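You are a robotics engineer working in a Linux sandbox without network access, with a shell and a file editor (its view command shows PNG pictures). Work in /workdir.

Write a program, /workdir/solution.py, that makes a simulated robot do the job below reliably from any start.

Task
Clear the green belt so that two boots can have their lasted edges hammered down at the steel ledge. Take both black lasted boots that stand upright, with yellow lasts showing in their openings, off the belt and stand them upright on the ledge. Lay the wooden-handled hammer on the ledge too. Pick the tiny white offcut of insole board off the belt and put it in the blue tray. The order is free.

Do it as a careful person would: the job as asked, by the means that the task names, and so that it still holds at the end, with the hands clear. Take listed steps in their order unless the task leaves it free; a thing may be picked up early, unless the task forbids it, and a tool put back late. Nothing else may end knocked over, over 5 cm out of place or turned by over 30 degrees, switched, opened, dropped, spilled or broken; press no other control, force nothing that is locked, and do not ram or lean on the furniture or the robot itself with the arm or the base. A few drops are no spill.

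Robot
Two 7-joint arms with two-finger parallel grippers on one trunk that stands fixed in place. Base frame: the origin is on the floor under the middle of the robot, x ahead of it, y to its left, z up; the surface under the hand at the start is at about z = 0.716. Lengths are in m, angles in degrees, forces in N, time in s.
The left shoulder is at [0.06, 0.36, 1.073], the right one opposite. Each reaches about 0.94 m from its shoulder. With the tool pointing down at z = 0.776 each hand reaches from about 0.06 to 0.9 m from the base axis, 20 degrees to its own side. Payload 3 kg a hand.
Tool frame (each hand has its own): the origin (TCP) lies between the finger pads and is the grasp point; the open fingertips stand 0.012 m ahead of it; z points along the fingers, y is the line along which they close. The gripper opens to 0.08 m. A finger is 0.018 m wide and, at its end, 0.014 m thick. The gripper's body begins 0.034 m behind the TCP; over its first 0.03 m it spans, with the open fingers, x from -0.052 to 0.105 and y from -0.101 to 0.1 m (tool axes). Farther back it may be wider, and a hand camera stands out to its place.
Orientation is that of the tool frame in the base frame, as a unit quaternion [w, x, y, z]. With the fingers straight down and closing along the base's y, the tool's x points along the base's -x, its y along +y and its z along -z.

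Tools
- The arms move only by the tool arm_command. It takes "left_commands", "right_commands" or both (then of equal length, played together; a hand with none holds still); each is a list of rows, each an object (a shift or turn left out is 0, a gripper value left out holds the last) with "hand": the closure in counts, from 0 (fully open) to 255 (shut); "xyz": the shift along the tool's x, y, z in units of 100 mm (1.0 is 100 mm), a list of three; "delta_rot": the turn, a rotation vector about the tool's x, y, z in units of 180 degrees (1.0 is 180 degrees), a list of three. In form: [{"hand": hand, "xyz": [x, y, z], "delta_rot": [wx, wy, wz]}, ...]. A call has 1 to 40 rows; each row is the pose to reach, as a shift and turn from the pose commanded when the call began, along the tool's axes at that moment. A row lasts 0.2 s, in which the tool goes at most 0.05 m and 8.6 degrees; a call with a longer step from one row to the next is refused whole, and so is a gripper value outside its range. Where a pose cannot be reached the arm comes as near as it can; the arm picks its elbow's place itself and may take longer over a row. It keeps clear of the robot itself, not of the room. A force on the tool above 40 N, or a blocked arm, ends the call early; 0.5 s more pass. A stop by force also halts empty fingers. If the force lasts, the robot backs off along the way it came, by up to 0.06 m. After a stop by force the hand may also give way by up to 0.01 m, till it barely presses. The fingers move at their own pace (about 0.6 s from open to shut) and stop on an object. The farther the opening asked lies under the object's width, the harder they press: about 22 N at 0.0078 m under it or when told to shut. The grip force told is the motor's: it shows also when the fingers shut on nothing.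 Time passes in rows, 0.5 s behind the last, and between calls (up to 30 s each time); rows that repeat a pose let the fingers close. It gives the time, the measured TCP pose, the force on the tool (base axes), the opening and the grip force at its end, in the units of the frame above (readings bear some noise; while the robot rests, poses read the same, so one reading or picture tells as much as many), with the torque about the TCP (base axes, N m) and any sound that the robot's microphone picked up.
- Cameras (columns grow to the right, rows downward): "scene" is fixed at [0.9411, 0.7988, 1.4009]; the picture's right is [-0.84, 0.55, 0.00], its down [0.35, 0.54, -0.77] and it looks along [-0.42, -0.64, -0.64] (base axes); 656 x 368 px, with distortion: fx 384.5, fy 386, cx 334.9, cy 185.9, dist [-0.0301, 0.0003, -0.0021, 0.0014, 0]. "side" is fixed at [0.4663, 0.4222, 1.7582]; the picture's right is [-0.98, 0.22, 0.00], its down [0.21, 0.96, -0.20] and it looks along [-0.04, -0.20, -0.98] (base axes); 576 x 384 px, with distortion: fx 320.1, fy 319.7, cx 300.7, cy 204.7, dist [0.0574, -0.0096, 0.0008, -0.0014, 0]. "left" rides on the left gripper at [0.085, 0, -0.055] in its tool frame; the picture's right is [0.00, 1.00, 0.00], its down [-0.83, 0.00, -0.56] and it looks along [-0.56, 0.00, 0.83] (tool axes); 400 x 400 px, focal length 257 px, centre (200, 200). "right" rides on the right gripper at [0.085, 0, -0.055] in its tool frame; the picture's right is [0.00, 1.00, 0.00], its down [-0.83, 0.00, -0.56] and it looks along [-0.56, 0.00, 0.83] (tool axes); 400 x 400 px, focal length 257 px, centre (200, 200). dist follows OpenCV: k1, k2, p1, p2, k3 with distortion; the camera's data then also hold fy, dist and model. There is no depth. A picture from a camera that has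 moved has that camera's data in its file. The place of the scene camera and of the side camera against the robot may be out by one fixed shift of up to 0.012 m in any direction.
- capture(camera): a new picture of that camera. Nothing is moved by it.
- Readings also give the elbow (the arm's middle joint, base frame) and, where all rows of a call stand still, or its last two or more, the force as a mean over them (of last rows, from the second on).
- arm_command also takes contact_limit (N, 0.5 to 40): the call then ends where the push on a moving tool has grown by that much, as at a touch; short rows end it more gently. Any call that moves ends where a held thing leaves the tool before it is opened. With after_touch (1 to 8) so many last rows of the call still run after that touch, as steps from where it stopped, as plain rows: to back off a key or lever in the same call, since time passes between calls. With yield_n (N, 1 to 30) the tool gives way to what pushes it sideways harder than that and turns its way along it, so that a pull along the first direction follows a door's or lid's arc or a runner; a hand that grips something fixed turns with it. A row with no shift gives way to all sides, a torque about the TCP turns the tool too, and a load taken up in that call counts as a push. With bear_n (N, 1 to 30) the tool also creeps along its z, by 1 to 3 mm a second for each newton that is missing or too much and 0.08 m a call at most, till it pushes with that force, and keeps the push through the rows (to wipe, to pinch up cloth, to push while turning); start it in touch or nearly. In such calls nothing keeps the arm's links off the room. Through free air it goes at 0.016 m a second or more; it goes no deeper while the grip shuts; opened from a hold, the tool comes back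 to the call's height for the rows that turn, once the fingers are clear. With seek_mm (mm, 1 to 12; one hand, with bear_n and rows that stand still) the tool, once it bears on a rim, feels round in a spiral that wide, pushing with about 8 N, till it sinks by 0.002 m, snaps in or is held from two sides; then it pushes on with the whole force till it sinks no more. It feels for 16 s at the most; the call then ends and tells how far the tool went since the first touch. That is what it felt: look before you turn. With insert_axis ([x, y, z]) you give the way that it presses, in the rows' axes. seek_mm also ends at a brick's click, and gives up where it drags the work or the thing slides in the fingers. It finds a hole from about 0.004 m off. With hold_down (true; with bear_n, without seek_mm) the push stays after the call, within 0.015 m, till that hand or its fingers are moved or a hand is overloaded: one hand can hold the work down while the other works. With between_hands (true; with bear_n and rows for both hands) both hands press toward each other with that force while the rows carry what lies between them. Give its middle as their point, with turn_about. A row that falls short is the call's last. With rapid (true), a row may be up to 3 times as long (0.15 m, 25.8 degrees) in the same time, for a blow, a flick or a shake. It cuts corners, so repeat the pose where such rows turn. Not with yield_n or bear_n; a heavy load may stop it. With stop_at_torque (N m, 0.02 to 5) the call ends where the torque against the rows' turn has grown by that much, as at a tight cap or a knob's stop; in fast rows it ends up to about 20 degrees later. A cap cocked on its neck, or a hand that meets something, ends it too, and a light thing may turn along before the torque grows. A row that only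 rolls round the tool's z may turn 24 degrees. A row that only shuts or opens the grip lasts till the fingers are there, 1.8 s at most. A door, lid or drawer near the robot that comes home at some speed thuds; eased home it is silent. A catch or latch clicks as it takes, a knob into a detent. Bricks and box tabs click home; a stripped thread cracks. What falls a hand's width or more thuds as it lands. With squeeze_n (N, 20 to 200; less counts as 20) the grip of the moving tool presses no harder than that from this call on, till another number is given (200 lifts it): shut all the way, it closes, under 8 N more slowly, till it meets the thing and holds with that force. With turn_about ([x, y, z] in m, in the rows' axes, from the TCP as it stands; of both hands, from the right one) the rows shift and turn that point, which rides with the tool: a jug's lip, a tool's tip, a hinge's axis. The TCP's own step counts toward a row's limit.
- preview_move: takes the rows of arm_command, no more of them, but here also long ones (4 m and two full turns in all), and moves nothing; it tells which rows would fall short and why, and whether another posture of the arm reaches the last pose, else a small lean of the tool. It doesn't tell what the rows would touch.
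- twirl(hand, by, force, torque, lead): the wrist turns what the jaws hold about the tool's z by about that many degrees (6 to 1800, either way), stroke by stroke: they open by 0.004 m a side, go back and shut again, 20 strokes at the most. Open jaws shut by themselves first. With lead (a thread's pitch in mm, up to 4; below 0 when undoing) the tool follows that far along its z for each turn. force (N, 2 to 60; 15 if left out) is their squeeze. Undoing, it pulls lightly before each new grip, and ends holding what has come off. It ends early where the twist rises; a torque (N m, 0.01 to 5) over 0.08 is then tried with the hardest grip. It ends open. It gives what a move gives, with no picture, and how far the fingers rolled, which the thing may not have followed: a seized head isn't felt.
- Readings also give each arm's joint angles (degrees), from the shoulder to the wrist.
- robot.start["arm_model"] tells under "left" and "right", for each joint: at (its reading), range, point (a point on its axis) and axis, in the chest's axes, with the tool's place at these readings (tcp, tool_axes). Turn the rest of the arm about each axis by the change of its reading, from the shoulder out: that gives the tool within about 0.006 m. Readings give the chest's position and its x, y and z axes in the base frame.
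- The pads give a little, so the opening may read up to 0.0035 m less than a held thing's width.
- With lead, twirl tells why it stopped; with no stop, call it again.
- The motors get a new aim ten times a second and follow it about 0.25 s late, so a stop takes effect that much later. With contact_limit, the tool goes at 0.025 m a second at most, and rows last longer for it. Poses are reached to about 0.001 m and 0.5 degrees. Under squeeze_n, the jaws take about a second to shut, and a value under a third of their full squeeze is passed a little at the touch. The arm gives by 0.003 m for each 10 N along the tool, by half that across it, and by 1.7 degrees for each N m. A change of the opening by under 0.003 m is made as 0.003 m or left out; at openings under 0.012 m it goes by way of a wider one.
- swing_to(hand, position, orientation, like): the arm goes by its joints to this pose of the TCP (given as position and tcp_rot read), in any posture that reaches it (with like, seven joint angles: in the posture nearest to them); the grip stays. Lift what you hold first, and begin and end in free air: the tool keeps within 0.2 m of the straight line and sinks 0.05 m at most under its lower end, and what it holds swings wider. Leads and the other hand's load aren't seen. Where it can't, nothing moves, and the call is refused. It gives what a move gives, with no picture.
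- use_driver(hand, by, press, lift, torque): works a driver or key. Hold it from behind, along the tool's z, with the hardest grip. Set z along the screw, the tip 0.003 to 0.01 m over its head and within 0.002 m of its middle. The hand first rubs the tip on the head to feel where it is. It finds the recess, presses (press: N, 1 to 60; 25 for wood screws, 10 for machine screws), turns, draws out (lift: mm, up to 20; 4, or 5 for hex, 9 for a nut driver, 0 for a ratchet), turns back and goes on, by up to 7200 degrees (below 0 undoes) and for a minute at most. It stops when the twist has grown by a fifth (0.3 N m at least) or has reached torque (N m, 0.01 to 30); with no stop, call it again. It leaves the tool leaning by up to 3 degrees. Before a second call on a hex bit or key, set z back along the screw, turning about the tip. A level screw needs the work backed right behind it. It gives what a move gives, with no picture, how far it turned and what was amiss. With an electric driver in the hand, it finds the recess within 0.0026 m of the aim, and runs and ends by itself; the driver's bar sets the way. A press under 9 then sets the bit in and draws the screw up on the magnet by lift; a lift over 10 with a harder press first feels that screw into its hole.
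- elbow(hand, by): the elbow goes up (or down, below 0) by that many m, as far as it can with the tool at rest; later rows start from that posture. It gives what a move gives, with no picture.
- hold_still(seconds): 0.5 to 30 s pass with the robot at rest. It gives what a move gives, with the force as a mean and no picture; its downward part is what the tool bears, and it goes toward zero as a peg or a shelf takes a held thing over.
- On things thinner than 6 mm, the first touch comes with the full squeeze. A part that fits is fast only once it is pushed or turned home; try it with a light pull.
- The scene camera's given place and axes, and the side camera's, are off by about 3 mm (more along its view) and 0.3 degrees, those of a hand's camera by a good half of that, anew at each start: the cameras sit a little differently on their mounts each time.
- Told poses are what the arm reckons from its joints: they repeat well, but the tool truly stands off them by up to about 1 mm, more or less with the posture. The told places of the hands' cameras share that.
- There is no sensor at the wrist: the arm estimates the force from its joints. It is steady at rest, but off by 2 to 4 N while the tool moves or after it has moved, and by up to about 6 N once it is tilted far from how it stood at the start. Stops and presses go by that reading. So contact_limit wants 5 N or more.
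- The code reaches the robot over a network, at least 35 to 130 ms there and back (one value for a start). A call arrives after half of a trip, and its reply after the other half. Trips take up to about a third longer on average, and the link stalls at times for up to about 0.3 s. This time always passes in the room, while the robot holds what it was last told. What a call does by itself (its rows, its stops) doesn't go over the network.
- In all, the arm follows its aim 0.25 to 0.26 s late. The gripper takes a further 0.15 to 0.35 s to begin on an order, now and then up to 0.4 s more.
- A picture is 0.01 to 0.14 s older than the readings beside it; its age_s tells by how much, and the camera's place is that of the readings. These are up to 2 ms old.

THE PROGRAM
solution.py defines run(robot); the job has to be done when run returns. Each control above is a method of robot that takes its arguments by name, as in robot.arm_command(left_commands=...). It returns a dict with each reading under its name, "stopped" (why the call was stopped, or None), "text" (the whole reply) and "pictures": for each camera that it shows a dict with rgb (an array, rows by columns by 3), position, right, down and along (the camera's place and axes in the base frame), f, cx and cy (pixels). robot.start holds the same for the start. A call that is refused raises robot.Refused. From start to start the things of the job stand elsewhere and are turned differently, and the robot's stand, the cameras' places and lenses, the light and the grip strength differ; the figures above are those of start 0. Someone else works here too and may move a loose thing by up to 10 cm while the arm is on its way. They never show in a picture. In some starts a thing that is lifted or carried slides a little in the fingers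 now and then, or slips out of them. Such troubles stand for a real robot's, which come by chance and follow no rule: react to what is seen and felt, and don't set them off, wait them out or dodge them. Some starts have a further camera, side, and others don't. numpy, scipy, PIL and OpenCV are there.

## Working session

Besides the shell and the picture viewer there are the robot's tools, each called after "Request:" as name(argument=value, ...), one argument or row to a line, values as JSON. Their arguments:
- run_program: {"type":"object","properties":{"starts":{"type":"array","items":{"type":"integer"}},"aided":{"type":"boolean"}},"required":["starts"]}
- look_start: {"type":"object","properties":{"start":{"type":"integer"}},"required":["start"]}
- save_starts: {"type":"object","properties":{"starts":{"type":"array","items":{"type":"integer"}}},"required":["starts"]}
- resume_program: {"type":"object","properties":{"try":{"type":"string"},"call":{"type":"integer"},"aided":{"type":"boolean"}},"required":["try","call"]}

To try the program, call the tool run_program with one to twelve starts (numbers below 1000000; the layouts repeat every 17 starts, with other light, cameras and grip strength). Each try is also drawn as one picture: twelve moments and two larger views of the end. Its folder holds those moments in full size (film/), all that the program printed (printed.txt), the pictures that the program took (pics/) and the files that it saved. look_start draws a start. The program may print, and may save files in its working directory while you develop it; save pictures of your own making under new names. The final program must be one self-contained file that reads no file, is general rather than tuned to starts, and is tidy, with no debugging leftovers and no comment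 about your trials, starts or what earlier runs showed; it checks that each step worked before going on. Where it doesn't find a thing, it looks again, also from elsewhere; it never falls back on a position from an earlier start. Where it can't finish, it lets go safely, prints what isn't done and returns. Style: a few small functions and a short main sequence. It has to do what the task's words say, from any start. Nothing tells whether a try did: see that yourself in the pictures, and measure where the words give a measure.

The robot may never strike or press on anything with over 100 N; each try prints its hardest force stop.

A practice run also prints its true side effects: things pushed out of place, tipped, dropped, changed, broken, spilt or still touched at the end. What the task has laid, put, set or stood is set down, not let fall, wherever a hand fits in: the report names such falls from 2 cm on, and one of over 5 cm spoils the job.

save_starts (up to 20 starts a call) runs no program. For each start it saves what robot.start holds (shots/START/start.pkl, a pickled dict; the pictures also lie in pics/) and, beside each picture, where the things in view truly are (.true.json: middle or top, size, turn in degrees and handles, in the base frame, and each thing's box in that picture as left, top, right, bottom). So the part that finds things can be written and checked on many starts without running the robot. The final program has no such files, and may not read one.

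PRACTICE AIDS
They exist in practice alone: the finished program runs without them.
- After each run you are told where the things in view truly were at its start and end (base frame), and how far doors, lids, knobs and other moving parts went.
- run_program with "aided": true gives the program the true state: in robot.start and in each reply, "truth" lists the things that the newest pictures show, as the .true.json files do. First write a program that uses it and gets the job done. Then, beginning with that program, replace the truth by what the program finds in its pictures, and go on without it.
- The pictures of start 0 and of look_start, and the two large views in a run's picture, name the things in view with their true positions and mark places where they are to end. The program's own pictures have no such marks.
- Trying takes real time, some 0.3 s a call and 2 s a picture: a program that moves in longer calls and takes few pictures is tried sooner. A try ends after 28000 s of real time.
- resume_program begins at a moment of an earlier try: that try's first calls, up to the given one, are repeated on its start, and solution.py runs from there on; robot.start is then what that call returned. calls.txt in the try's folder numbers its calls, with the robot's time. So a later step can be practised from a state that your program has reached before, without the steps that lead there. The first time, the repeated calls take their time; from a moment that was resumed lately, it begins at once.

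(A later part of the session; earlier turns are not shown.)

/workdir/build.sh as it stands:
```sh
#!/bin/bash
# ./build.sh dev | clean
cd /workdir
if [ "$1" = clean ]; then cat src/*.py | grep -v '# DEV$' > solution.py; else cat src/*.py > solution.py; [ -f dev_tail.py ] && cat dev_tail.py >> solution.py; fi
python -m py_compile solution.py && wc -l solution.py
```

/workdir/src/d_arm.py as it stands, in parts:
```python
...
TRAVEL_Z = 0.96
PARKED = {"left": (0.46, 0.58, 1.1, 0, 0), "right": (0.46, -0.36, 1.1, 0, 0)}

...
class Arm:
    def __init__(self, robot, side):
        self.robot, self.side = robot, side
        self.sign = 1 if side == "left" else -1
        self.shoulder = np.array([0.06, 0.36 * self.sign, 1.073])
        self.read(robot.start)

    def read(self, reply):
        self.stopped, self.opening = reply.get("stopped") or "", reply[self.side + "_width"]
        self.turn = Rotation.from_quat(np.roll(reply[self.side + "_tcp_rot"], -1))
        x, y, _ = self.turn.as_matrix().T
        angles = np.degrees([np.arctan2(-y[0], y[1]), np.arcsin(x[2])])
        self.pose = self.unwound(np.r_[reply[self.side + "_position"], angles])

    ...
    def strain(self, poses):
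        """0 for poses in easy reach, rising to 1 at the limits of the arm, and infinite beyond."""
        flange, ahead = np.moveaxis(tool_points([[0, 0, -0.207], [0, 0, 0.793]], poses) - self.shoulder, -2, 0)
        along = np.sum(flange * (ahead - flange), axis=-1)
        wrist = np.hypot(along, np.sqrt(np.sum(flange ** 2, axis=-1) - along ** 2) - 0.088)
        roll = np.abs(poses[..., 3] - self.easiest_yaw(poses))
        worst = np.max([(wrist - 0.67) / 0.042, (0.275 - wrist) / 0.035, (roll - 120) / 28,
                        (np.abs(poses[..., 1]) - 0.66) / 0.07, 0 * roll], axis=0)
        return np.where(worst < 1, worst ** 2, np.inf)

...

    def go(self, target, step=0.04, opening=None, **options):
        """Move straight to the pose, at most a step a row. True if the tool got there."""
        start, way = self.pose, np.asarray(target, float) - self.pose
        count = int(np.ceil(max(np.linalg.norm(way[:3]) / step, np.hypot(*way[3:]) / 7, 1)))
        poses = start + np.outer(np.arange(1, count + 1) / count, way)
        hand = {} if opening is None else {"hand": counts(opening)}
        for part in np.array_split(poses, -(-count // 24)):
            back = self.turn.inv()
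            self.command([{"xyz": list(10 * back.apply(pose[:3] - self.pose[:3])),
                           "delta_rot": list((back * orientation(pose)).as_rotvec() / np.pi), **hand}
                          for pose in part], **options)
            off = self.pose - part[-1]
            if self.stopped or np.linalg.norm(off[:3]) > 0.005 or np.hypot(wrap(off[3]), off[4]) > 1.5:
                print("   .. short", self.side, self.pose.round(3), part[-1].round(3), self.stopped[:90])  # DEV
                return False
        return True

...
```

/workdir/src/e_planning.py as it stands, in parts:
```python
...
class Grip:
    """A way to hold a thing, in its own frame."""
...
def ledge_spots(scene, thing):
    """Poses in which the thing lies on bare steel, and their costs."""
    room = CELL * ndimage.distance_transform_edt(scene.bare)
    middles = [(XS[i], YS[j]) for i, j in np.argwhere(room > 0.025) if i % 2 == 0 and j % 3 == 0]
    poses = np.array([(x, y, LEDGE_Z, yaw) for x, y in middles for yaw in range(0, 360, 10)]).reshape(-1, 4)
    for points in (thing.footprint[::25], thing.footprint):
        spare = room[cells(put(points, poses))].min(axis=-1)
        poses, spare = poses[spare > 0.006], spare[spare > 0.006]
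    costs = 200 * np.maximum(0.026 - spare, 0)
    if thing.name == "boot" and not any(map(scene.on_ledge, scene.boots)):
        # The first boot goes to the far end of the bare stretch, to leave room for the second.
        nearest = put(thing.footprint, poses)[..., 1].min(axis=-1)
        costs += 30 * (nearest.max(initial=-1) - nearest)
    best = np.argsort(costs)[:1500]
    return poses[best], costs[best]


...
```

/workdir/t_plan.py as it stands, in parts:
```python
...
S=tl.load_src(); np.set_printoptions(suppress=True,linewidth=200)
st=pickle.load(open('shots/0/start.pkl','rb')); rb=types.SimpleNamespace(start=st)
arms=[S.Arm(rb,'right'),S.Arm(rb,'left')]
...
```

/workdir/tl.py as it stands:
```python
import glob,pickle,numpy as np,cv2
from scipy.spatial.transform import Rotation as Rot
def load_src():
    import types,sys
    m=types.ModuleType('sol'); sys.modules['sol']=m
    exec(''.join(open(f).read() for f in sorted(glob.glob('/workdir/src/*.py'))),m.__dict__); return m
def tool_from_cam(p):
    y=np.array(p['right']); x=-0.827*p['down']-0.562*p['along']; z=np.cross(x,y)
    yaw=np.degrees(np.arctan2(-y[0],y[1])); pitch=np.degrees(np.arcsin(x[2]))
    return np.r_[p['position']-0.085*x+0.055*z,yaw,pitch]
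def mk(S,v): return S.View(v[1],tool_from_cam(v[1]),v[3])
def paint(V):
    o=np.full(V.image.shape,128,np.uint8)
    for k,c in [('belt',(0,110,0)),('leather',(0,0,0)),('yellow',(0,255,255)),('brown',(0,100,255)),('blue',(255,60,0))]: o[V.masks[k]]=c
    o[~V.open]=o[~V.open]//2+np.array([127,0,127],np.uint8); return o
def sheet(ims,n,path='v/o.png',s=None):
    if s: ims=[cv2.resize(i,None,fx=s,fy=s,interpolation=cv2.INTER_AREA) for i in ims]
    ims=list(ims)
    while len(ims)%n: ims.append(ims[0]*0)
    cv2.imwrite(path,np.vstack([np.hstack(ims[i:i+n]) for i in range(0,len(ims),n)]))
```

View /workdir/v/o.png

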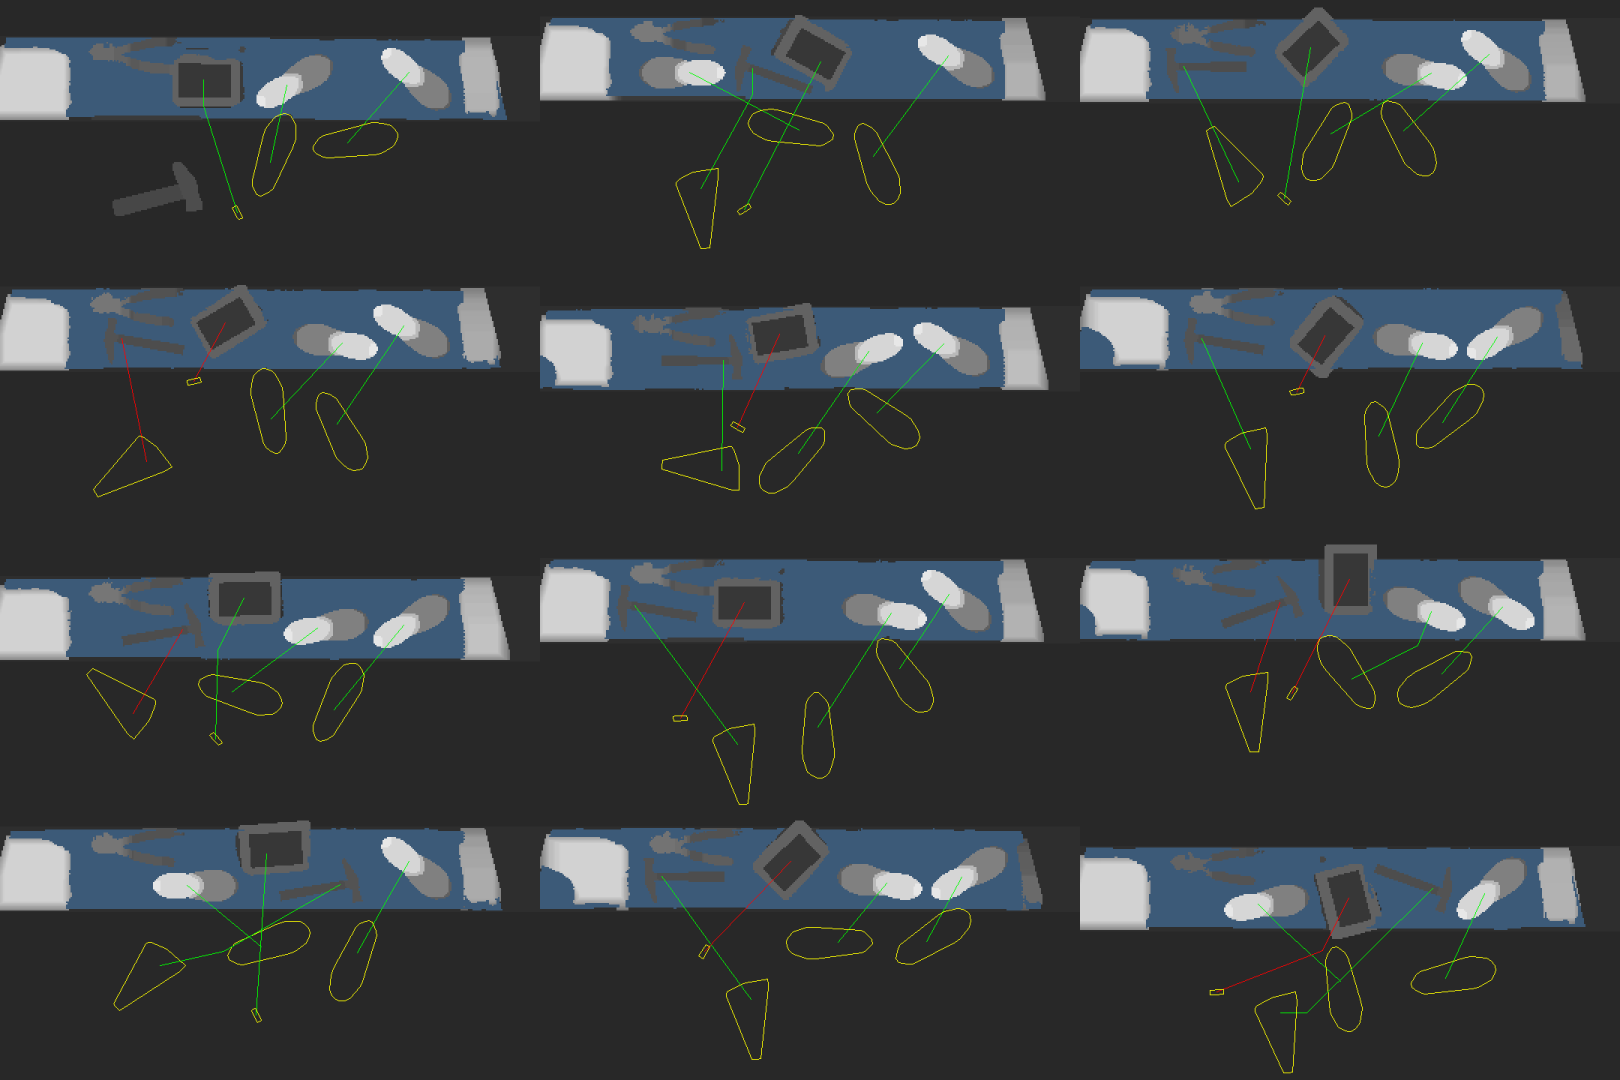

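```bash
cd /workdir; python - <<'E'
s=open('src/e_planning.py').read()
old=s[s.index("    costs = 200 * np.maximum(0.026"):s.index("    best = np.argsort(costs)[:1500]")]
new='''    costs = (np.maximum(0.028 - spare, 0) / 0.0055) ** 2
    if thing.name == "boot":
        # The boots go to the far end of the bare stretch, to leave room for what follows.
        nearest = put(thing.footprint, poses)[..., 1].min(axis=-1)
        costs += 20 * (nearest.max(initial=-1) - nearest)
'''
s=s.replace(old,new).replace("if i % 2 == 0 and j % 3 == 0","if i % 2 == 0 and j % 2 == 0").replace("np.argwhere(room > 0.025)","np.argwhere(room > 0.016)")
open('src/e_planning.py','w').write(s)
s=open('src/d_arm.py').read()
s=s.replace('''        worst = np.max([(wrist - 0.67) / 0.042, (0.275 - wrist) / 0.035, (roll - 120) / 28,
                        (np.abs(poses[..., 1]) - 0.66) / 0.07, 0 * roll], axis=0)
''','''        outward, across = self.sign * poses[..., 1], self.sign * (self.other_hand - poses[..., 1])
        worst = np.max([(wrist - 0.67) / 0.042, (0.275 - wrist) / 0.035, (roll - 120) / 28,
                        (outward - 0.66) / 0.07, (across + 0.38) / 0.15, 0 * roll], axis=0)
''').replace('''        self.read(robot.start)
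''','''        self.other_hand = PARKED["right" if side == "left" else "left"][1]
        self.read(robot.start)
''').replace('(0.46, -0.36, 1.1, 0, 0)','(0.46, -0.42, 1.1, 0, 0)')
open('src/d_arm.py','w').write(s)
E
python t_plan.py | sed 's/Grip(along=//; s/tip_height=//; s/held_width=([^)]*), //; s/opening=//; s/cost=//; s/  */ /g' | cut -c1-28,38-70 | paste - - - - - - | cut -c9-260
```

```text
_start17/survey.pkl 	PLAN 3.1 ('boot', 'left', -08, turn=180, 0.08, 0, pitch=0)) [	PLAN 4.1 ('boot', 'left', -08, turn=180, 0.08, 0, pitch=0)) [	PLAN 16.2 ('hammer', 'left',.0035, turn=180, 0.05, 0, pitch=0	PLAN 2.9 ('offcut', 'left', n=0, 0.032, 0.0, 
_start19/survey.pkl 	PLAN 3.4 ('boot', 'left', -08, turn=180, 0.08, 0, pitch=0)) [	PLAN 6.1 ('boot', 'left', -08, turn=0, 0.08, 0, pitch=10)) [ 	PLAN 2.9 ('hammer', 'left', 0035, turn=180, 0.05, 0, pitch=0)	PLAN 5.4 ('offcut', 'left', n=180, 0.032, 0.0
_start20/survey.pkl 	PLAN 3.2 ('boot', 'left', -08, turn=0, 0.08, 0, pitch=0)) [ 0	PLAN 4.8 ('boot', 'left', -08, turn=0, 0.08, 0, pitch=10)) [ 	PLAN 6.4 ('hammer', 'left', 0035, turn=0, 0.05, 0, pitch=0)) 	PLAN 3.8 ('offcut', 'left', n=0, 0.032, 0.0, 
_start22/survey.pkl 	PLAN 3.3 ('boot', 'left', -08, turn=180, 0.08, 0, pitch=0)) [	PLAN 4.2 ('boot', 'left', -08, turn=180, 0.08, 0, pitch=0)) [	PLAN 8.7 ('hammer', 'right',.0035, turn=180, 0.05, 0, pitch=1	PLAN 4.0 ('offcut', 'right',rn=0, 0.022, 1.0,
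_start23/survey.pkl 	PLAN 3.0 ('boot', 'left', -08, turn=0, 0.08, 0, pitch=0)) [ 0	PLAN 4.0 ('boot', 'left', -08, turn=0, 0.08, 0, pitch=0)) [ 0	PLAN 2.1 ('hammer', 'left', 0035, turn=180, 0.05, 0, pitch=0)	PLAN 2.7 ('offcut', 'right',rn=0, 0.032, 0.0,
_start24/survey.pkl 	PLAN 3.6 ('boot', 'left', -08, turn=180, 0.08, 0, pitch=0)) [	PLAN 5.4 ('boot', 'left', -08, turn=180, 0.08, 0, pitch=10)) 	PLAN 7.2 ('hammer', 'left', 0035, turn=0, 0.05, 0, pitch=0)) 	PLAN 3.0 ('offcut', 'right',rn=0, 0.032, 0.0,
_start27/survey.pkl 	PLAN 3.4 ('boot', 'left', -08, turn=180, 0.08, 0, pitch=0)) [	PLAN 4.4 ('boot', 'left', -08, turn=180, 0.08, 0, pitch=10)) 	PLAN 2.3 ('hammer', 'right',.0035, turn=0, 0.05, 0, pitch=0))	PLAN 3.6 ('offcut', 'left', n=180, 0.032, 0.0
_start28/survey.pkl 	PLAN 3.1 ('boot', 'left', -08, turn=0, 0.08, 0, pitch=0)) [ 0	PLAN 4.1 ('boot', 'left', -08, turn=0, 0.08, 0, pitch=0)) [0.	PLAN 6.4 ('hammer', 'left', 0035, turn=180, 0.05, 0, pitch=0)	PLAN 2.9 ('offcut', 'right',rn=0, 0.032, 0.0,
_start29/survey.pkl 	PLAN 3.4 ('boot', 'left', -08, turn=0, 0.08, 0, pitch=0)) [ 0	PLAN 5.2 ('boot', 'left', -08, turn=180, 0.08, 0, pitch=10)) 	PLAN 2.3 ('hammer', 'right',.0035, turn=0, 0.05, 0, pitch=0))	PLAN 3.7 ('offcut', 'right',rn=0, 0.032, 0.0,
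_start30/survey.pkl 	PLAN 3.4 ('boot', 'left', -08, turn=0, 0.08, 0, pitch=0)) [ 0	PLAN 6.1 ('boot', 'left', -08, turn=180, 0.08, 0, pitch=0)) [	PLAN 2.1 ('hammer', 'right',.0035, turn=0, 0.05, 0, pitch=0))	PLAN 8.3 ('offcut', 'left', n=195, 0.032, 0.7
_start31/survey.pkl 	PLAN 3.4 ('boot', 'left', -08, turn=180, 0.08, 0, pitch=0)) [	PLAN 5.1 ('boot', 'left', -08, turn=0, 0.08, 0, pitch=0)) [ 0	PLAN 6.6 ('hammer', 'left', 0035, turn=0, 0.05, 0, pitch=0)) 	PLAN 3.0 ('offcut', 'right',rn=0, 0.032, 0.0,
_start33/survey.pkl 	PLAN 3.3 ('boot', 'left', -08, turn=180, 0.08, 0, pitch=0)) [	PLAN 5.0 ('boot', 'left', -08, turn=0, 0.08, 0, pitch=0)) [ 0	PLAN 2.5 ('hammer', 'left', 0035, turn=180, 0.05, 0, pitch=0)	PLAN 3.5 ('offcut', 'left', n=180, 0.032, 0.0
```

View /workdir/v/o.png

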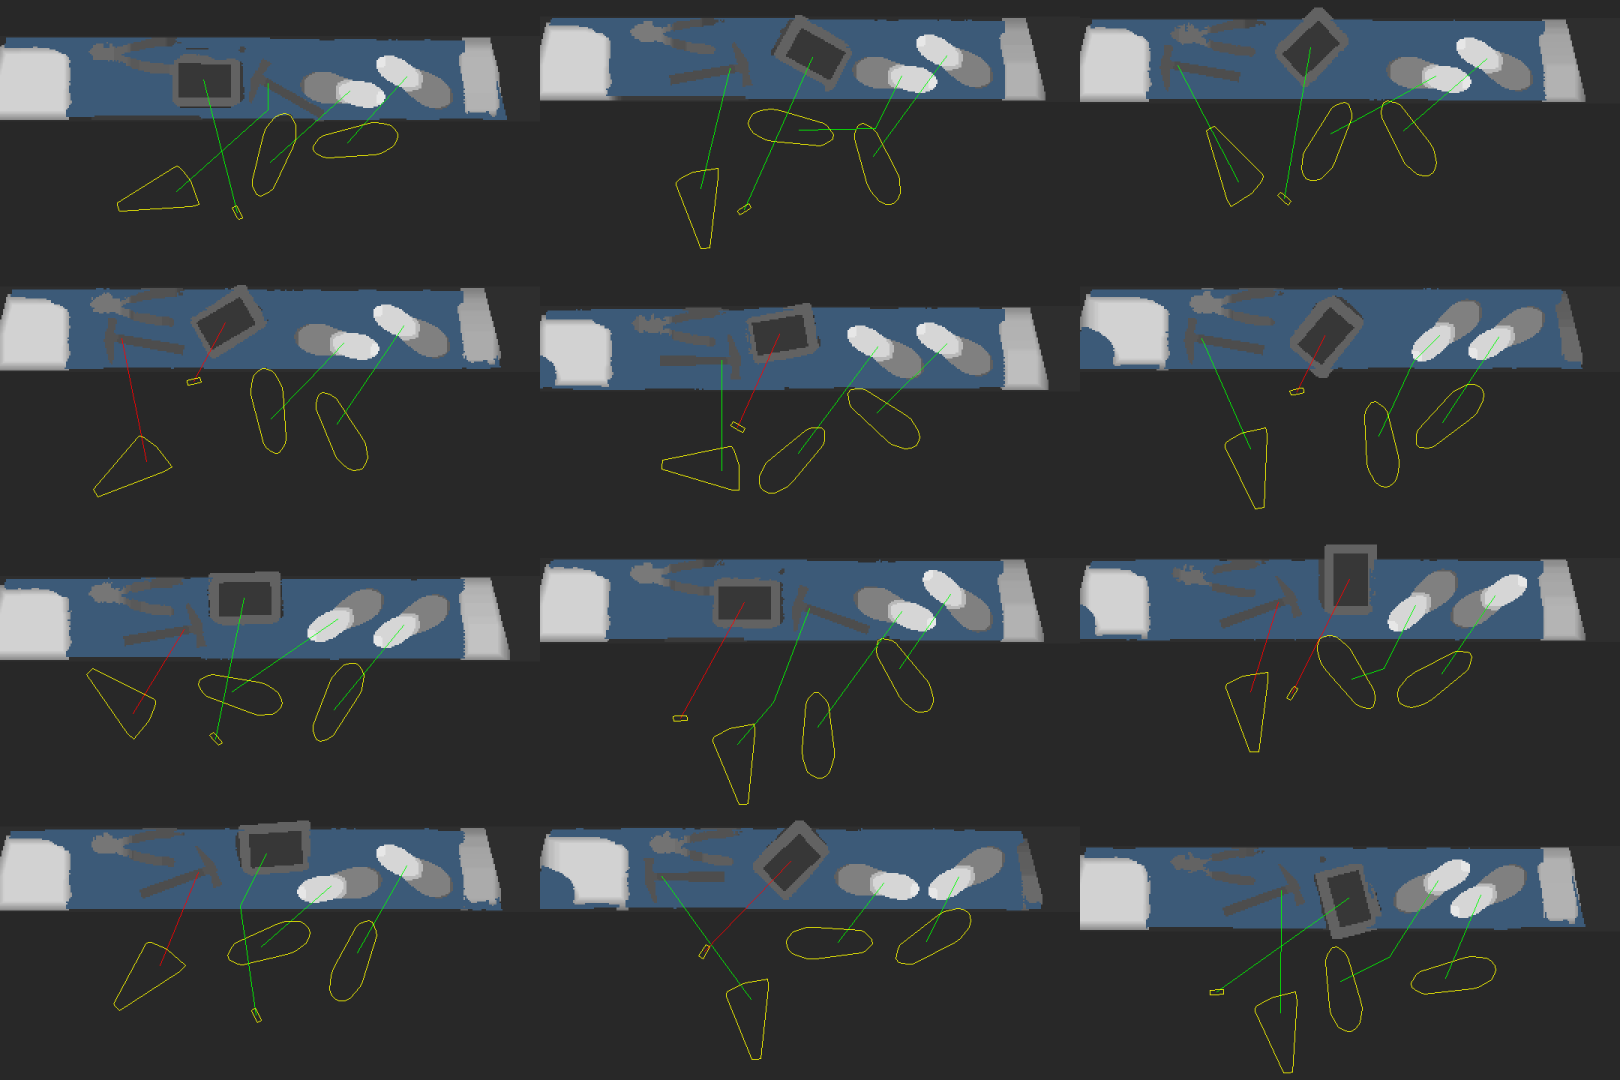

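```bash
cd /workdir; cat > dev_tail.py <<'E'

# ---- development logging (not part of the final program)
import pickle, sys
np.set_printoptions(suppress=True, linewidth=200)
_LOG = []; _T = {}
class _Spy:
    def __init__(s, robot): s.r = robot; s.start = robot.start; s.last = robot.start
    def note(s, r):
        for t in r.get("truth", []):
            if t["name"] in ("shoe hammer", "insole offcut", "scrap tray", "lasting pincers", "mobile phone"):
                k = t["name"]
                if k in _T and np.linalg.norm(np.subtract(_T[k], t["centre"])) > 0.003: print("      ~", k, t["centre"], t["yaw"], t["tilt"])
                _T[k] = t["centre"]
            if t["name"] == "lasted boot":
                k = _T.setdefault("boots", [])
                if all(np.linalg.norm(np.subtract(c, t["centre"])) > 0.003 for c in k): k.append(t["centre"]); print("      ~ boot", t["centre"], t["yaw"], t["tilt"])
    def arm_command(s, **k):
        r = s.r.arm_command(**k); s.last = r
        side = "left" if "left_commands" in k else "right"
        if r.get("heard"): print("      heard", r["heard"])
        q = r[side + "_joint angles"]
        if q[3] > 168 or abs(q[6]) > 155 or q[3] < 28: print("      joints", side, q, r[side + "_position"])
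        return r
    def capture(s, camera):
        r = s.r.capture(camera=camera); s.note(r)
        _LOG.append((camera + " t=%.0f" % s.last["t"], r["pictures"][camera], r.get("truth"), s.last[camera + "_width"]))
        return r
    def __getattr__(s, n): return getattr(s.r, n)
_run = run
def run(robot):
    spy = _Spy(robot); spy.note(robot.start)
    try: _run(spy)
    finally: pickle.dump(_LOG, open("views.pkl", "wb")); print("t", spy.last["t"])
E
./build.sh dev
cat > pr.sh <<'E'
#!/bin/bash
for d in "$@"; do echo "=== $d"; sed 's/Grip(along=//; s/tip_height=//; s/held_width=([^)]*), //; s/opening=//; s/cost=//; s/  */ /g' $d/printed.txt | cut -c1-230; done
E
chmod +x pr.sh
```

```text
779 solution.py
```

Request:
run_program(
  starts=[0,5],
  aided=true,
)

```text
start 0: the program ran to its end; ended at 303 s after 168 calls; force stops 0; side effects: none; picture: runs/009_start0/film.png
truly, at the start (base frame, m): insole offcut middle [0.769, 0.194, 0.717], turned -152.0 degrees; scrap tray middle [0.415, 0.109, 0.737], turned 90.0 degrees; shoe hammer middle [0.717, -0.022, 0.729], turned 105.0 degrees; steel ledge top [0.407, 0.15, 0.72], turned 0.0 degrees; lasted boot middle [0.613, 0.288, 0.779], turned 162.0 degrees; lasted boot middle [0.578, 0.507, 0.779], turned 101.0 degrees; line lamp switch middle [0.117, 0.536, 1.2], turned to 12.0 degrees (shut -12.0, open 12.0); lasting pincers middle [0.354, -0.086, 0.728], turned -97.0 degrees; green pincer handle middle [0.33, -0.076, 0.728], turned to 12.9 degrees (shut 0.0, open 32.0)
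truly, at the end (base frame, m): insole offcut middle [0.416, 0.107, 0.725], turned -160.0 degrees; scrap tray middle [0.415, 0.108, 0.737], turned 90.0 degrees; shoe hammer middle [0.448, 0.314, 0.733], turned -110.0 degrees; steel ledge top [0.407, 0.15, 0.72], turned 0.0 degrees; lasted boot middle [0.409, 0.458, 0.783], turned -129.0 degrees; lasted boot middle [0.414, 0.669, 0.783], turned 58.0 degrees; outer ball margin of the first open boot middle [0.347, -0.403, 0.799], turned to 72.0 degrees (shut 0.0, open 125.0); outer heel margin of the first open boot middle [0.346, -0.33, 0.79], turned to 72.0 degrees (shut 0.0, open 125.0); half-lasted boot middle [0.43, -0.381, 0.755], turned -89.0 degrees; line lamp switch middle [0.117, 0.536, 1.2], turned to 12.0 degrees (shut -12.0, open 12.0); inner heel margin of the first open boot middle [0.341, -0.335, 0.73], turned to 72.0 degrees (shut 0.0, open 125.0)
truly, parts that move: line lamp switch turns from -12 (shut) to 12 (open) degrees: 12 at the start, 12 to 12 on the way, 12 at the end; green pincer handle turns from 0 (shut) to 32 (open) degrees: 12.9 at the start, 12.9 to 12.9 on the way, 12.9 at the end; outer heel margin of the first open boot turns from 0 (shut) to 125 (open) degrees: 72 at the start, 72 to 72 on the way, 72 at the end; outer ball margin of the first open boot turns from 0 (shut) to 125 (open) degrees: 72 at the start, 72 to 72 on the way, 72 at the end; inner heel margin of the first open boot turns from 0 (shut) to 125 (open) degrees: 72 at the start, 72 to 72 on the way, 72 at the end
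] place [ 0.415  0.107  0.737 20.     0.   ]
   .. short left [ 0.768  0.193  0.728 27.295  0.138] [ 0.768  0.193  0.724 27.636  0.   ] stopped in row 8 (left hand): the force on the tool changed by as much as was asked; the c
   .. short left [ 0.769  0.194  0.728 27.656 -0.   ] [ 0.768  0.193  0.724 27.636  0.   ] stopped in row 4 (left hand): the force on the tool changed by as much as was asked; the c
   touch [ 0.0006  0.0005  0.0004  0.0195 -0.    ]
   grip 0.0091 True
      ~ insole offcut [0.415, 0.109, 0.771] -160.0 0
   .. short left [ 0.414  0.107  0.737 20.036  0.206] [ 0.415  0.107  0.729 20.     0.   ] stopped in row 13 (left hand): the force on the tool changed by as much as was asked; the 
   .. short left [ 0.415  0.106  0.737 20.036  0.206] [ 0.415  0.107  0.729 20.     0.   ] stopped in row 2 (left hand): the force on the tool changed by as much as was asked; the c
   set [-0.0002 -0.0004 -0.0009  0.0356  0.2057]
   placed True blocked False 0.0091
   .. short left [ 0.423  0.196  0.985 15.985  0.129] [0.46 0.58 1.1  0.   0.  ] stopped in row 4 (left hand): the arm was blocked (forearm on something outside); the comm
      ~ insole offcut [0.416, 0.107, 0.725] -160.0 0
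   .. short right [ 0.428  0.049  1.145 -0.099 15.06 ] [ 0.428  0.12   1.145  0.    15.   ] 
   .. short left [ 0.459  0.233  1.01  13.098  1.038] [0.64  0.42  1.138 0.    5.   ] stopped in row 3 (left hand): the arm was blocked (forearm on something outside); the comm
   .. short left [ 0.458  0.244  1.015 12.513  1.354] [ 0.428  0.55   1.145  0.    15.   ] stopped in row 2 (left hand): the arm was blocked (forearm on something outside); the comm
SCENE 0.516 hammer [  0.438   0.318   0.72  249.287] tray [ 0.386  0.106  0.72  91.56 ] offcut [   0.416    0.103    0.716 -159.927]
   .. short left [ 0.458  0.264  1.02  11.47   1.311] [0.46 0.58 1.1  0.   0.  ] stopped in row 2 (left hand): the arm was blocked (forearm on something outside); the comm
      joints right [22.7, 60.0, 24.8, 27.9, -11.5, 108.3, 36.3] [0.6703, 0.0299, 1.0532]
   .. short right [ 0.67   0.03   1.053 -0.21  17.022] [ 0.748  0.08   1.075  0.    15.   ] 
SCENE 0.516 hammer [  0.439   0.317   0.72  250.776] tray [ 0.413  0.106  0.72  90.06 ] offcut [   0.413    0.103    0.716 -160.229]
   .. short left [ 0.485  0.581  1.096 -0.47   1.951] [0.46 0.58 1.1  0.   0.  ] stopped in row 5 (left hand): the arm was blocked; the commanded pose is now the measured 
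Not done: boot not found, boot not found
t 303.4

start 5: the program ran to its end; ended at 919 s after 516 calls; force stops 0; side effects: none; picture: runs/009_start5/film.png
truly, at the start (base frame, m): insole offcut middle [0.498, 0.081, 0.717], turned -76.0 degrees; scrap tray middle [0.339, 0.166, 0.739], turned 122.0 degrees; shoe hammer middle [0.729, -0.097, 0.729], turned 123.0 degrees; steel ledge top [0.357, 0.15, 0.72], turned 0.0 degrees; lasted boot middle [0.577, 0.28, 0.779], turned -169.0 degrees; lasted boot middle [0.632, 0.47, 0.779], turned 29.0 degrees; lasting pincers middle [0.304, -0.086, 0.728], turned -97.0 degrees; green pincer handle middle [0.28, -0.076, 0.728], turned to 12.9 degrees (shut 0.0, open 32.0)
truly, at the end (base frame, m): insole offcut middle [0.498, 0.081, 0.717], turned -76.0 degrees; scrap tray middle [0.339, 0.166, 0.739], turned 122.0 degrees; shoe hammer middle [0.401, -0.089, 0.733], turned -100.0 degrees; steel ledge top [0.357, 0.15, 0.72], turned 0.0 degrees; lasted boot middle [0.392, 0.466, 0.783], turned -99.0 degrees; lasted boot middle [0.359, 0.664, 0.783], turned 61.0 degrees; outer ball margin of the first open boot middle [0.297, -0.403, 0.799], turned to 72.0 degrees (shut 0.0, open 125.0); outer heel margin of the first open boot middle [0.296, -0.33, 0.79], turned to 72.0 degrees (shut 0.0, open 125.0); half-lasted boot middle [0.38, -0.381, 0.755], turned -89.0 degrees; line lamp switch middle [0.067, 0.536, 1.2], turned to 12.0 degrees (shut -12.0, open 12.0)
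truly, parts that move: green pincer handle turns from 0 (shut) to 32 (open) degrees: 12.9 at the start, 12.9 to 12.9 on the way, 12.9 at the end; line lamp switch turns from -12 (shut) to 12 (open) degrees: 12 at the start, 12 to 12 on the way, 12 at the end; outer heel margin of the first open boot turns from 0 (shut) to 125 (open) degrees: 72 at the start, 72 to 72 on the way, 72 at the end; outer ball margin of the first open boot turns from 0 (shut) to 125 (open) degrees: 72 at the start, 72 to 72 on the way, 72 at the end
.581 12.519] [ 0.428  0.55   1.145  0.    15.   ] stopped in row 7 (left hand): the arm was blocked; the commanded pose is now the measured 
SCENE 0.467 boot [  0.394   0.468   0.72  260.69 ] boot [ 0.36   0.664  0.72  60.76 ] hammer [  0.393  -0.088   0.72  260.012] tray [  0.34    0.165   0.72  124.17 ] offcut [  0.499   0.082   0.716 104.146]
PLAN 4.0 ('offcut', 'right', Grip(along=0, tip_height=0, turn=0, opening=0.022, held_width=(0.005, 0.016), cost=1.0, pitch=0)) [  0.499   0.082   0.716 104.146] grasp [  0.499   0.082   0.728 104.146   0.   ] via [  0.499   0.082   0.781 104.146   0.   ] place [  0.34    0.165   0.737 100.      0.   ]
   .. short right [  0.499   0.081   0.728 104.22   -0.121] [  0.498   0.082   0.724 104.247   0.   ] stopped in row 8 (right hand): the force on the tool changed by as much as was asked; the 
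   .. short right [  0.498   0.081   0.728 104.22    0.141] [  0.498   0.082   0.724 104.247   0.   ] stopped in row 3 (right hand): the force on the tool changed by as much as was asked; the 
   touch [ 0.0002 -0.0008  0.0004 -0.0271  0.1408]
   approach failed
   .. short left [ 0.47   0.524  1.142 -0.24  12.744] [ 0.428  0.55   1.145  0.    15.   ] stopped in row 7 (left hand): the arm was blocked; the commanded pose is now the measured 
SCENE 0.467 boot [  0.393   0.469   0.72  260.57 ] boot [ 0.36   0.663  0.72  60.21 ] hammer [  0.391  -0.09    0.72  259.452] tray [  0.338   0.164   0.72  122.34 ] offcut [  0.499   0.082   0.716 104.196]
PLAN 4.0 ('offcut', 'right', Grip(along=0, tip_height=0, turn=0, opening=0.022, held_width=(0.005, 0.016), cost=1.0, pitch=0)) [  0.499   0.082   0.716 104.196] grasp [  0.499   0.082   0.728 104.196   0.   ] via [  0.338   0.164   0.781 100.      0.   ] place [  0.338   0.164   0.737 100.      0.   ]
   .. short right [  0.498   0.082   0.728 103.396   0.   ] [  0.498   0.082   0.724 103.536   0.   ] stopped in row 7 (right hand): the force on the tool changed by as much as was asked; the 
   .. short right [  0.498   0.082   0.728 103.396   0.   ] [  0.498   0.082   0.724 103.536   0.   ] stopped in row 5 (right hand): the force on the tool changed by as much as was asked; the 
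   touch [ 0.0002  0.      0.0003 -0.1399  0.    ]
   approach failed
SCENE 0.467 boot [  0.393   0.469   0.72  261.47 ] boot [ 0.359  0.664  0.72  61.14 ] hammer [  0.393  -0.087   0.72  260.945] tray [  0.338   0.167   0.72  123.42 ] offcut [  0.499   0.082   0.716 104.036]
Not done: offcut not in place
t 919.2
```

```bash
cd /workdir; ./pr.sh runs/009_start0 | head -60; sed -n 1,5p runs/009_start0/calls.txt | cut -c1-400; ls runs/009_start0; grep -n blocked runs/009_start5/printed.txt | cut -c1-200 | head
```

```text
=== runs/009_start0
 ~ boot [0.613, 0.288, 0.779] 162.0 0
 ~ boot [0.578, 0.507, 0.779] 101.0 0
SCENE 0.516 boot [ 0.61 0.289 0.716 161.33 ] boot [ 0.575 0.507 0.716 100.75 ] hammer [ 0.725 -0.02 0.716 105.404] tray [ 0.417 0.106 0.72 90. ] offcut [ 0.769 0.194 0.716 -151.91 ]
PLAN 3.2 ('boot', 'left', -0.022, 0.08, turn=180, 0.08, 0, pitch=0)) [ 0.575 0.507 0.716 100.75 ] grasp [ 0.579 0.486 0.808 -79.25 0. ] via [ 0.579 0.486 0.837 -79.25 0. ] place [ 0.397 0.645 0.812 -120. 0. ]
 grip 0.0427 True
 joints left [-33.9, 9.6, -5.9, 148.6, 2.0, 22.0, -161.2] [0.3963, 0.6446, 0.8378]
 joints left [-34.3, 11.4, -5.2, 148.6, 3.3, 19.9, -162.7] [0.3972, 0.6446, 0.8275]
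 joints left [-34.7, 14.1, -4.7, 148.2, 4.0, 17.7, -163.3] [0.3967, 0.6445, 0.8123]
 .. short left [ 0.397 0.644 0.812 -120.098 0.099] [ 0.397 0.645 0.804 -120. 0. ] stopped in row 12 (left hand): the force on the tool changed by as much as was asked; the 
 joints left [-34.7, 14.1, -4.7, 148.2, 3.9, 17.8, -163.2] [0.3966, 0.6445, 0.8123]
 .. short left [ 0.397 0.644 0.812 -120.098 0.099] [ 0.397 0.645 0.804 -120. 0. ] stopped in row 3 (left hand): the force on the tool changed by as much as was asked; the c
 set [-0.0004 -0.0004 0.0003 -0.0979 0.0993]
 placed True blocked False 0.042
 joints left [-34.7, 14.1, -4.7, 148.2, 3.9, 17.8, -163.2] [0.3966, 0.6445, 0.8123]
 joints left [-34.2, 5.5, -5.8, 148.9, 1.4, 25.6, -161.3] [0.397, 0.6448, 0.8622]
 joints left [-33.9, -8.5, -6.5, 146.5, -1.4, 41.9, -159.3] [0.3971, 0.6456, 0.9605]
 ~ boot [0.414, 0.669, 0.783] 58.0 0
SCENE 0.516 boot [ 0.61 0.289 0.716 162.28 ] boot [ 0.41 0.666 0.72 57.24 ] hammer [ 0.726 -0.019 0.716 105.021] tray [ 0.415 0.107 0.72 90. ] offcut [ 0.769 0.194 0.716 -152.408]
PLAN 4.0 ('boot', 'left', -0.022, 0.08, turn=180, 0.08, 0, pitch=0)) [ 0.61 0.289 0.716 162.28 ] grasp [ 0.631 0.282 0.808 -17.72 0. ] via [ 0.631 0.282 0.837 -17.72 0. ] place [ 0.422 0.473 0.812 50. 0. ]
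 grip 0.0399 True
 .. short left [ 0.422 0.473 0.812 50.159 -0.305] [ 0.422 0.473 0.804 50. 0. ] stopped in row 14 (left hand): the force on the tool changed by as much as was asked; the 
 .. short left [ 0.423 0.473 0.812 50.159 -0.305] [ 0.422 0.473 0.804 50. 0. ] stopped in row 3 (left hand): the force on the tool changed by as much as was asked; the c
 set [ 0.0005 -0.0001 -0.0003 0.1587 -0.3046]
 placed True blocked False 0.0395
 ~ boot [0.409, 0.458, 0.783] -129.0 0
SCENE 0.517 boot [ 0.409 0.458 0.72 230.05 ] boot [ 0.412 0.667 0.72 56.67 ] hammer [ 0.726 -0.021 0.716 105.622] tray [ 0.415 0.107 0.72 92.73 ] offcut [ 0.769 0.194 0.716 -152.514]
PLAN 3.8 ('hammer', 'left', 0.052, 0.0035, turn=180, 0.05, 0, pitch=0)) [ 0.726 -0.021 0.716 105.622] grasp [ 0.712 0.03 0.731 -74.378 0. ] via [ 0.492 0.271 0.766 70. 0. ] place [ 0.422 0.271 0.735 70. 0. ]
 grip 0.0213 True
 .. short left [ 0.423 0.271 0.736 70.05 0.197] [ 0.422 0.271 0.727 70. 0. ] stopped in row 12 (left hand): the force on the tool changed by as much as was asked; the 
 .. short left [ 0.422 0.27 0.735 70.05 0.094] [ 0.422 0.271 0.727 70. 0. ] stopped in row 3 (left hand): the force on the tool changed by as much as was asked; the c
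 set [ 0.0002 -0.001 -0.0001 0.0497 0.0938]
 placed True blocked False 0.0213
 .. short left [0.456 0.54 1.082 8.261 0.212] [0.46 0.58 1.1 0. 0. ] stopped in row 11 (left hand): the arm was blocked (forearm on something outside); the com
 ~ shoe hammer [0.448, 0.314, 0.733] -110.0 3
SCENE 0.517 boot [ 0.409 0.458 0.72 229.08 ] boot [ 0.411 0.665 0.72 57.06 ] hammer [ 0.439 0.316 0.72 249.161] tray [ 0.417 0.106 0.72 90. ] offcut [ 0.769 0.193 0.716 -151.95 ]
 .. short left [ 0.449 0.567 1.117 -0.248 6.309] [0.46 0.58 1.1 0. 0. ] stopped in row 3 (left hand): the arm was blocked; the commanded pose is now the measured 
PLAN 2.9 ('offcut', 'left', 0, 0, turn=0, 0.032, 0.0, pitch=0)) [ 0.769 0.193 0.716 -151.95 ] grasp [ 0.769 0.193 0.728 -151.95 0. ] via [ 0.769 0.193 0.781 -151.95 0. ] place [ 0.417 0.106 0.737 -160. 0. ]
 .. short left [ 0.518 0.486 1.083 -33.497 4.786] [ 0.769 0.193 0.96 -151.95 0. ] stopped in row 7 (left hand): the arm was blocked; the commanded pose is now the measured 
 approach failed
 .. short left [ 0.473 0.559 1.096 -7.567 1.029] [0.46 0.58 1.1 0. 0. ] stopped in row 5 (left hand): the arm was blocked (forearm on something outside); the comm
SCENE 0.516 boot [ 0.408 0.459 0.72 229.72 ] boot [ 0.411 0.666 0.72 57.3 ] hammer [ 0.438 0.316 0.72 249.048] tray [ 0.415 0.107 0.72 93.03 ] offcut [ 0.769 0.194 0.716 -152.618]
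 .. short left [0.45 0.567 1.115 0.217 5.959] [0.46 0.58 1.1 0. 0. ] stopped in row 3 (left hand): the arm was blocked; the commanded pose is now the measured 
PLAN 2.9 ('offcut', 'left', 0, 0, turn=180, 0.032, 0.0, pitch=0)) [ 0.769 0.194 0.716 -152.618] grasp [ 0.769 0.194 0.728 27.382 0. ] via [ 0.769 0.194 0.781 27.382 0. ] place [ 0.415 0.107 0.737 20. 0. ]
 .. short left [ 0.768 0.193 0.728 27.295 0.138] [ 0.768 0.193 0.724 27.636 0. ] stopped in row 8 (left hand): the force on the tool changed by as much as was asked; the c
 .. short left [ 0.769 0.194 0.728 27.656 -0. ] [ 0.768 0.193 0.724 27.636 0. ] stopped in row 4 (left hand): the force on the tool changed by as much as was asked; the c
 touch [ 0.0006 0.0005 0.0004 0.0195 -0. ]
 grip 0.0091 True
 ~ insole offcut [0.415, 0.109, 0.771] -160.0 0
 .. short left [ 0.414 0.107 0.737 20.036 0.206] [ 0.415 0.107 0.729 20. 0. ] stopped in row 13 (left hand): the force on the tool changed by as much as was asked; the 
 .. short left [ 0.415 0.106 0.737 20.036 0.206] [ 0.415 0.107 0.729 20. 0. ] stopped in row 2 (left hand): the force on the tool changed by as much as was asked; the c
 set [-0.0002 -0.0004 -0.0009 0.0356 0.2057]
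 placed True blocked False 0.0091
 .. short left [ 0.423 0.196 0.985 15.985 0.129] [0.46 0.58 1.1 0. 0. ] stopped in row 4 (left hand): the arm was blocked (forearm on something outside); the comm
 ~ insole offcut [0.416, 0.107, 0.725] -160.0 0
 .. short right [ 0.428 0.049 1.145 -0.099 15.06 ] [ 0.428 0.12 1.145 0. 15. ] 
 .. short left [ 0.459 0.233 1.01 13.098 1.038] [0.64 0.42 1.138 0. 5. ] stopped in row 3 (left hand): the arm was blocked (forearm on something outside); the comm
 .. short left [ 0.458 0.244 1.015 12.513 1.354] [ 0.428 0.55 1.145 0. 15. ] stopped in row 2 (left hand): the arm was blocked (forearm on something outside); the comm
SCENE 0.516 hammer [ 0.438 0.318 0.72 249.287] tray [ 0.386 0.106 0.72 91.56 ] offcut [ 0.416 0.103 0.716 -159.927]
 .. short left [ 0.458 0.264 1.02 11.47 1.311] [0.46 0.58 1.1 0. 0. ] stopped in row 2 (left hand): the arm was blocked (forearm on something outside); the comm
1 1.4 s arm_command
2 3.6 s arm_command
3 3.8 s capture
4 6.2 s arm_command
5 6.3 s capture
calls.txt
film
film.png
pics
printed.txt
solution.py
views.pkl
9:   placed True blocked False 0.0399
17:   placed True blocked False 0.0395
25:   placed True blocked False 0.0212
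88:   .. short left [ 0.454  0.573  1.108 -0.111  3.666] [0.46 0.58 1.1  0.   0.  ] stopped in row 3 (left hand): the arm was blocked; the commanded pose is now the measured 
94:   .. short left [ 0.46   0.575  1.101 -0.347  1.147] [0.46 0.58 1.1  0.   0.  ] stopped in row 1 (left hand): the arm was blocked (forearm on something outside); the comm
95:   .. short left [ 0.432  0.546  1.147  0.383 14.361] [ 0.428  0.55   1.145  0.    15.   ] stopped in row 7 (left hand): the arm was blocked (forearm on something outside); the comm
97:   .. short left [ 0.461  0.575  1.098 -0.689  0.918] [0.46 0.58 1.1  0.   0.  ] stopped in row 3 (left hand): the arm was blocked (forearm on something outside); the comm
103:   .. short left [ 0.467  0.526  1.142 -0.367 12.972] [ 0.428  0.55   1.145  0.    15.   ] stopped in row 7 (left hand): the arm was blocked; the commanded pose is now the measured 
105:   .. short left [ 0.467  0.528  1.141 -0.38  12.858] [0.46 0.58 1.1  0.   0.  ] stopped in row 2 (left hand): the arm was blocked (forearm on something outside); the comm
111:   .. short left [ 0.468  0.53   1.138 -0.505 12.289] [0.46 0.58 1.1  0.   0.  ] stopped in row 2 (left hand): the arm was blocked; the commanded pose is now the measured 
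```

View /workdir/runs/009_start0/film.png

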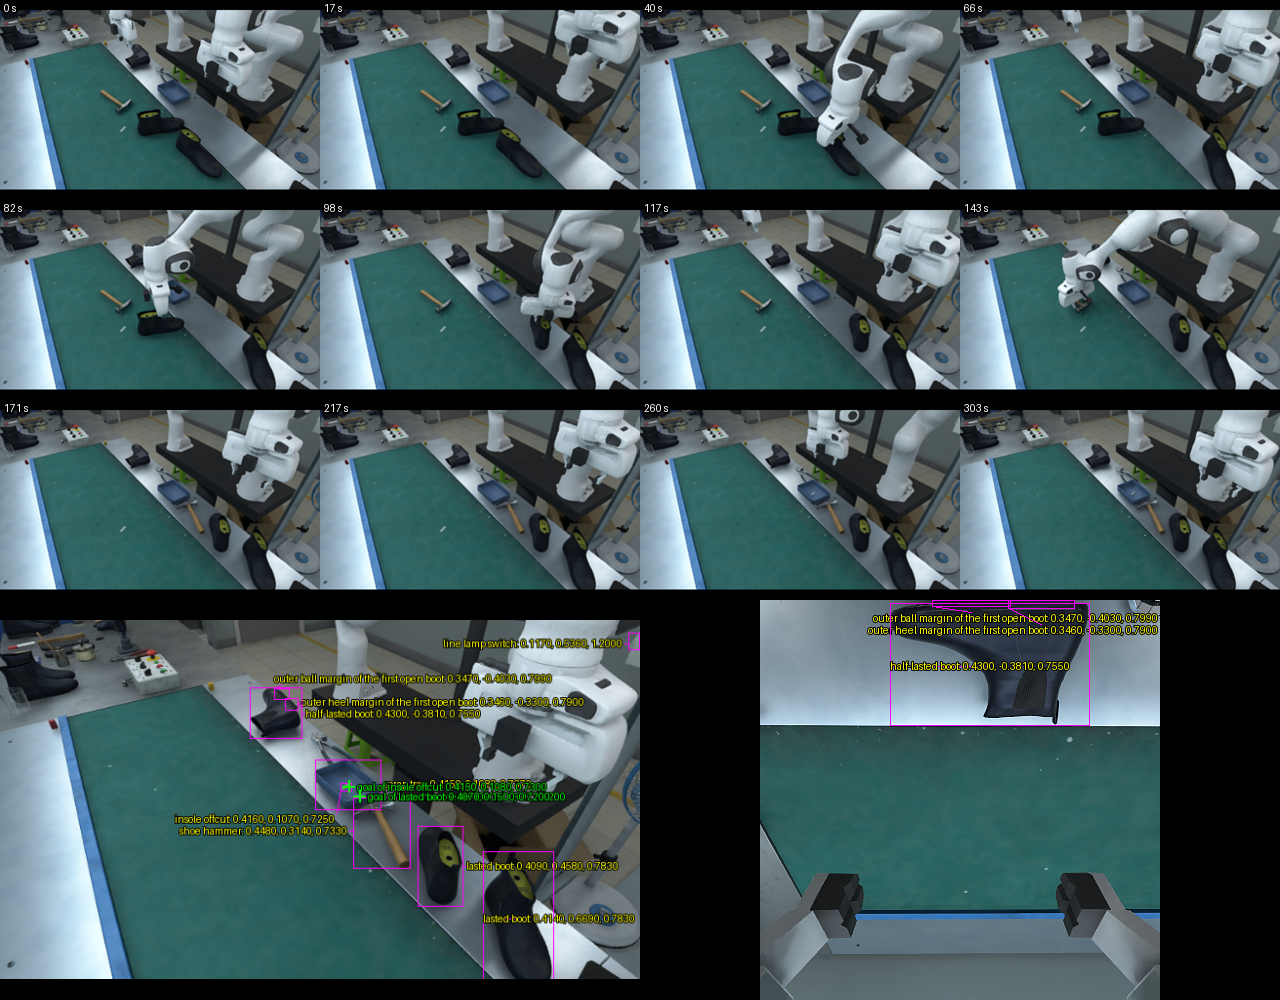

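```bash
cd /workdir; python - <<'E'
s=open('dev_tail.py').read()
s=s.replace('''        if q[3] > 168 or abs(q[6]) > 155 or q[3] < 28: print("      joints", side, q, r[side + "_position"])
''','''        _Q.append((r["t"], side, q, r[side + "_elbow"], r[side + "_position"], r[side + "_tcp_rot"], r[side + "_force"], r["stopped"]))
        if "blocked" in (r["stopped"] or ""): print("      BLOCKED", side, q, r[side + "_elbow"])
''').replace('_LOG = [];','_LOG = []; _Q = [];').replace('''pickle.dump(_LOG, open("views.pkl", "wb"));''','''pickle.dump(_LOG, open("views.pkl", "wb")); pickle.dump(_Q, open("q.pkl", "wb"));''')
open('dev_tail.py','w').write(s)
s=open('src/d_arm.py').read()
s=s.replace('''                print("   .. short",''','''                "as much as" in self.stopped or print("   .. short",''')
open('src/d_arm.py','w').write(s)
import pickle
st=pickle.load(open('shots/0/start.pkl','rb'))
for j in st['arm_model']['left']['joints'] if 'joints' in st['arm_model']['left'] else st['arm_model']['left'].items(): print(j)
E
./build.sh dev
```

```text
('at', [-13.31, -17.28, 2.09, 144.81, 0.79, 52.44, -11.79])
('range', [[-164.0, 164.0], [-99.0, 99.0], [-164.0, 164.0], [6.0, 174.0], [-164.0, 164.0], [-33.0, 179.0], [-209.0, 119.0]])
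('point', [[0.06, 0.36, 0.0], [0.06, 0.36, 0.0], [-0.0313, 0.3384, 0.3017], [0.046, 0.3536, 0.3262], [0.3935, 0.425, 0.1576], [0.3935, 0.425, 0.1576], [0.4796, 0.4429, 0.0507]])
('axis', [[0.0, 0.0, -1.0], [-0.2302, 0.9731, 0.0], [0.289, 0.0684, -0.9549], [-0.1961, 0.9805, 0.0108], [-0.7762, -0.162, 0.6093], [-0.2043, 0.9789, 0.0], [-0.0003, 0.0, 1.0]])
('slides', [False, False, False, False, False, False, False])
('tcp', [0.4797, 0.4429, -0.0493])
('tool_axes', [[-1.0, 0.0, -0.0003], [0.0, 1.0, 0.0], [0.0003, 0.0, -1.0]])
780 solution.py
```

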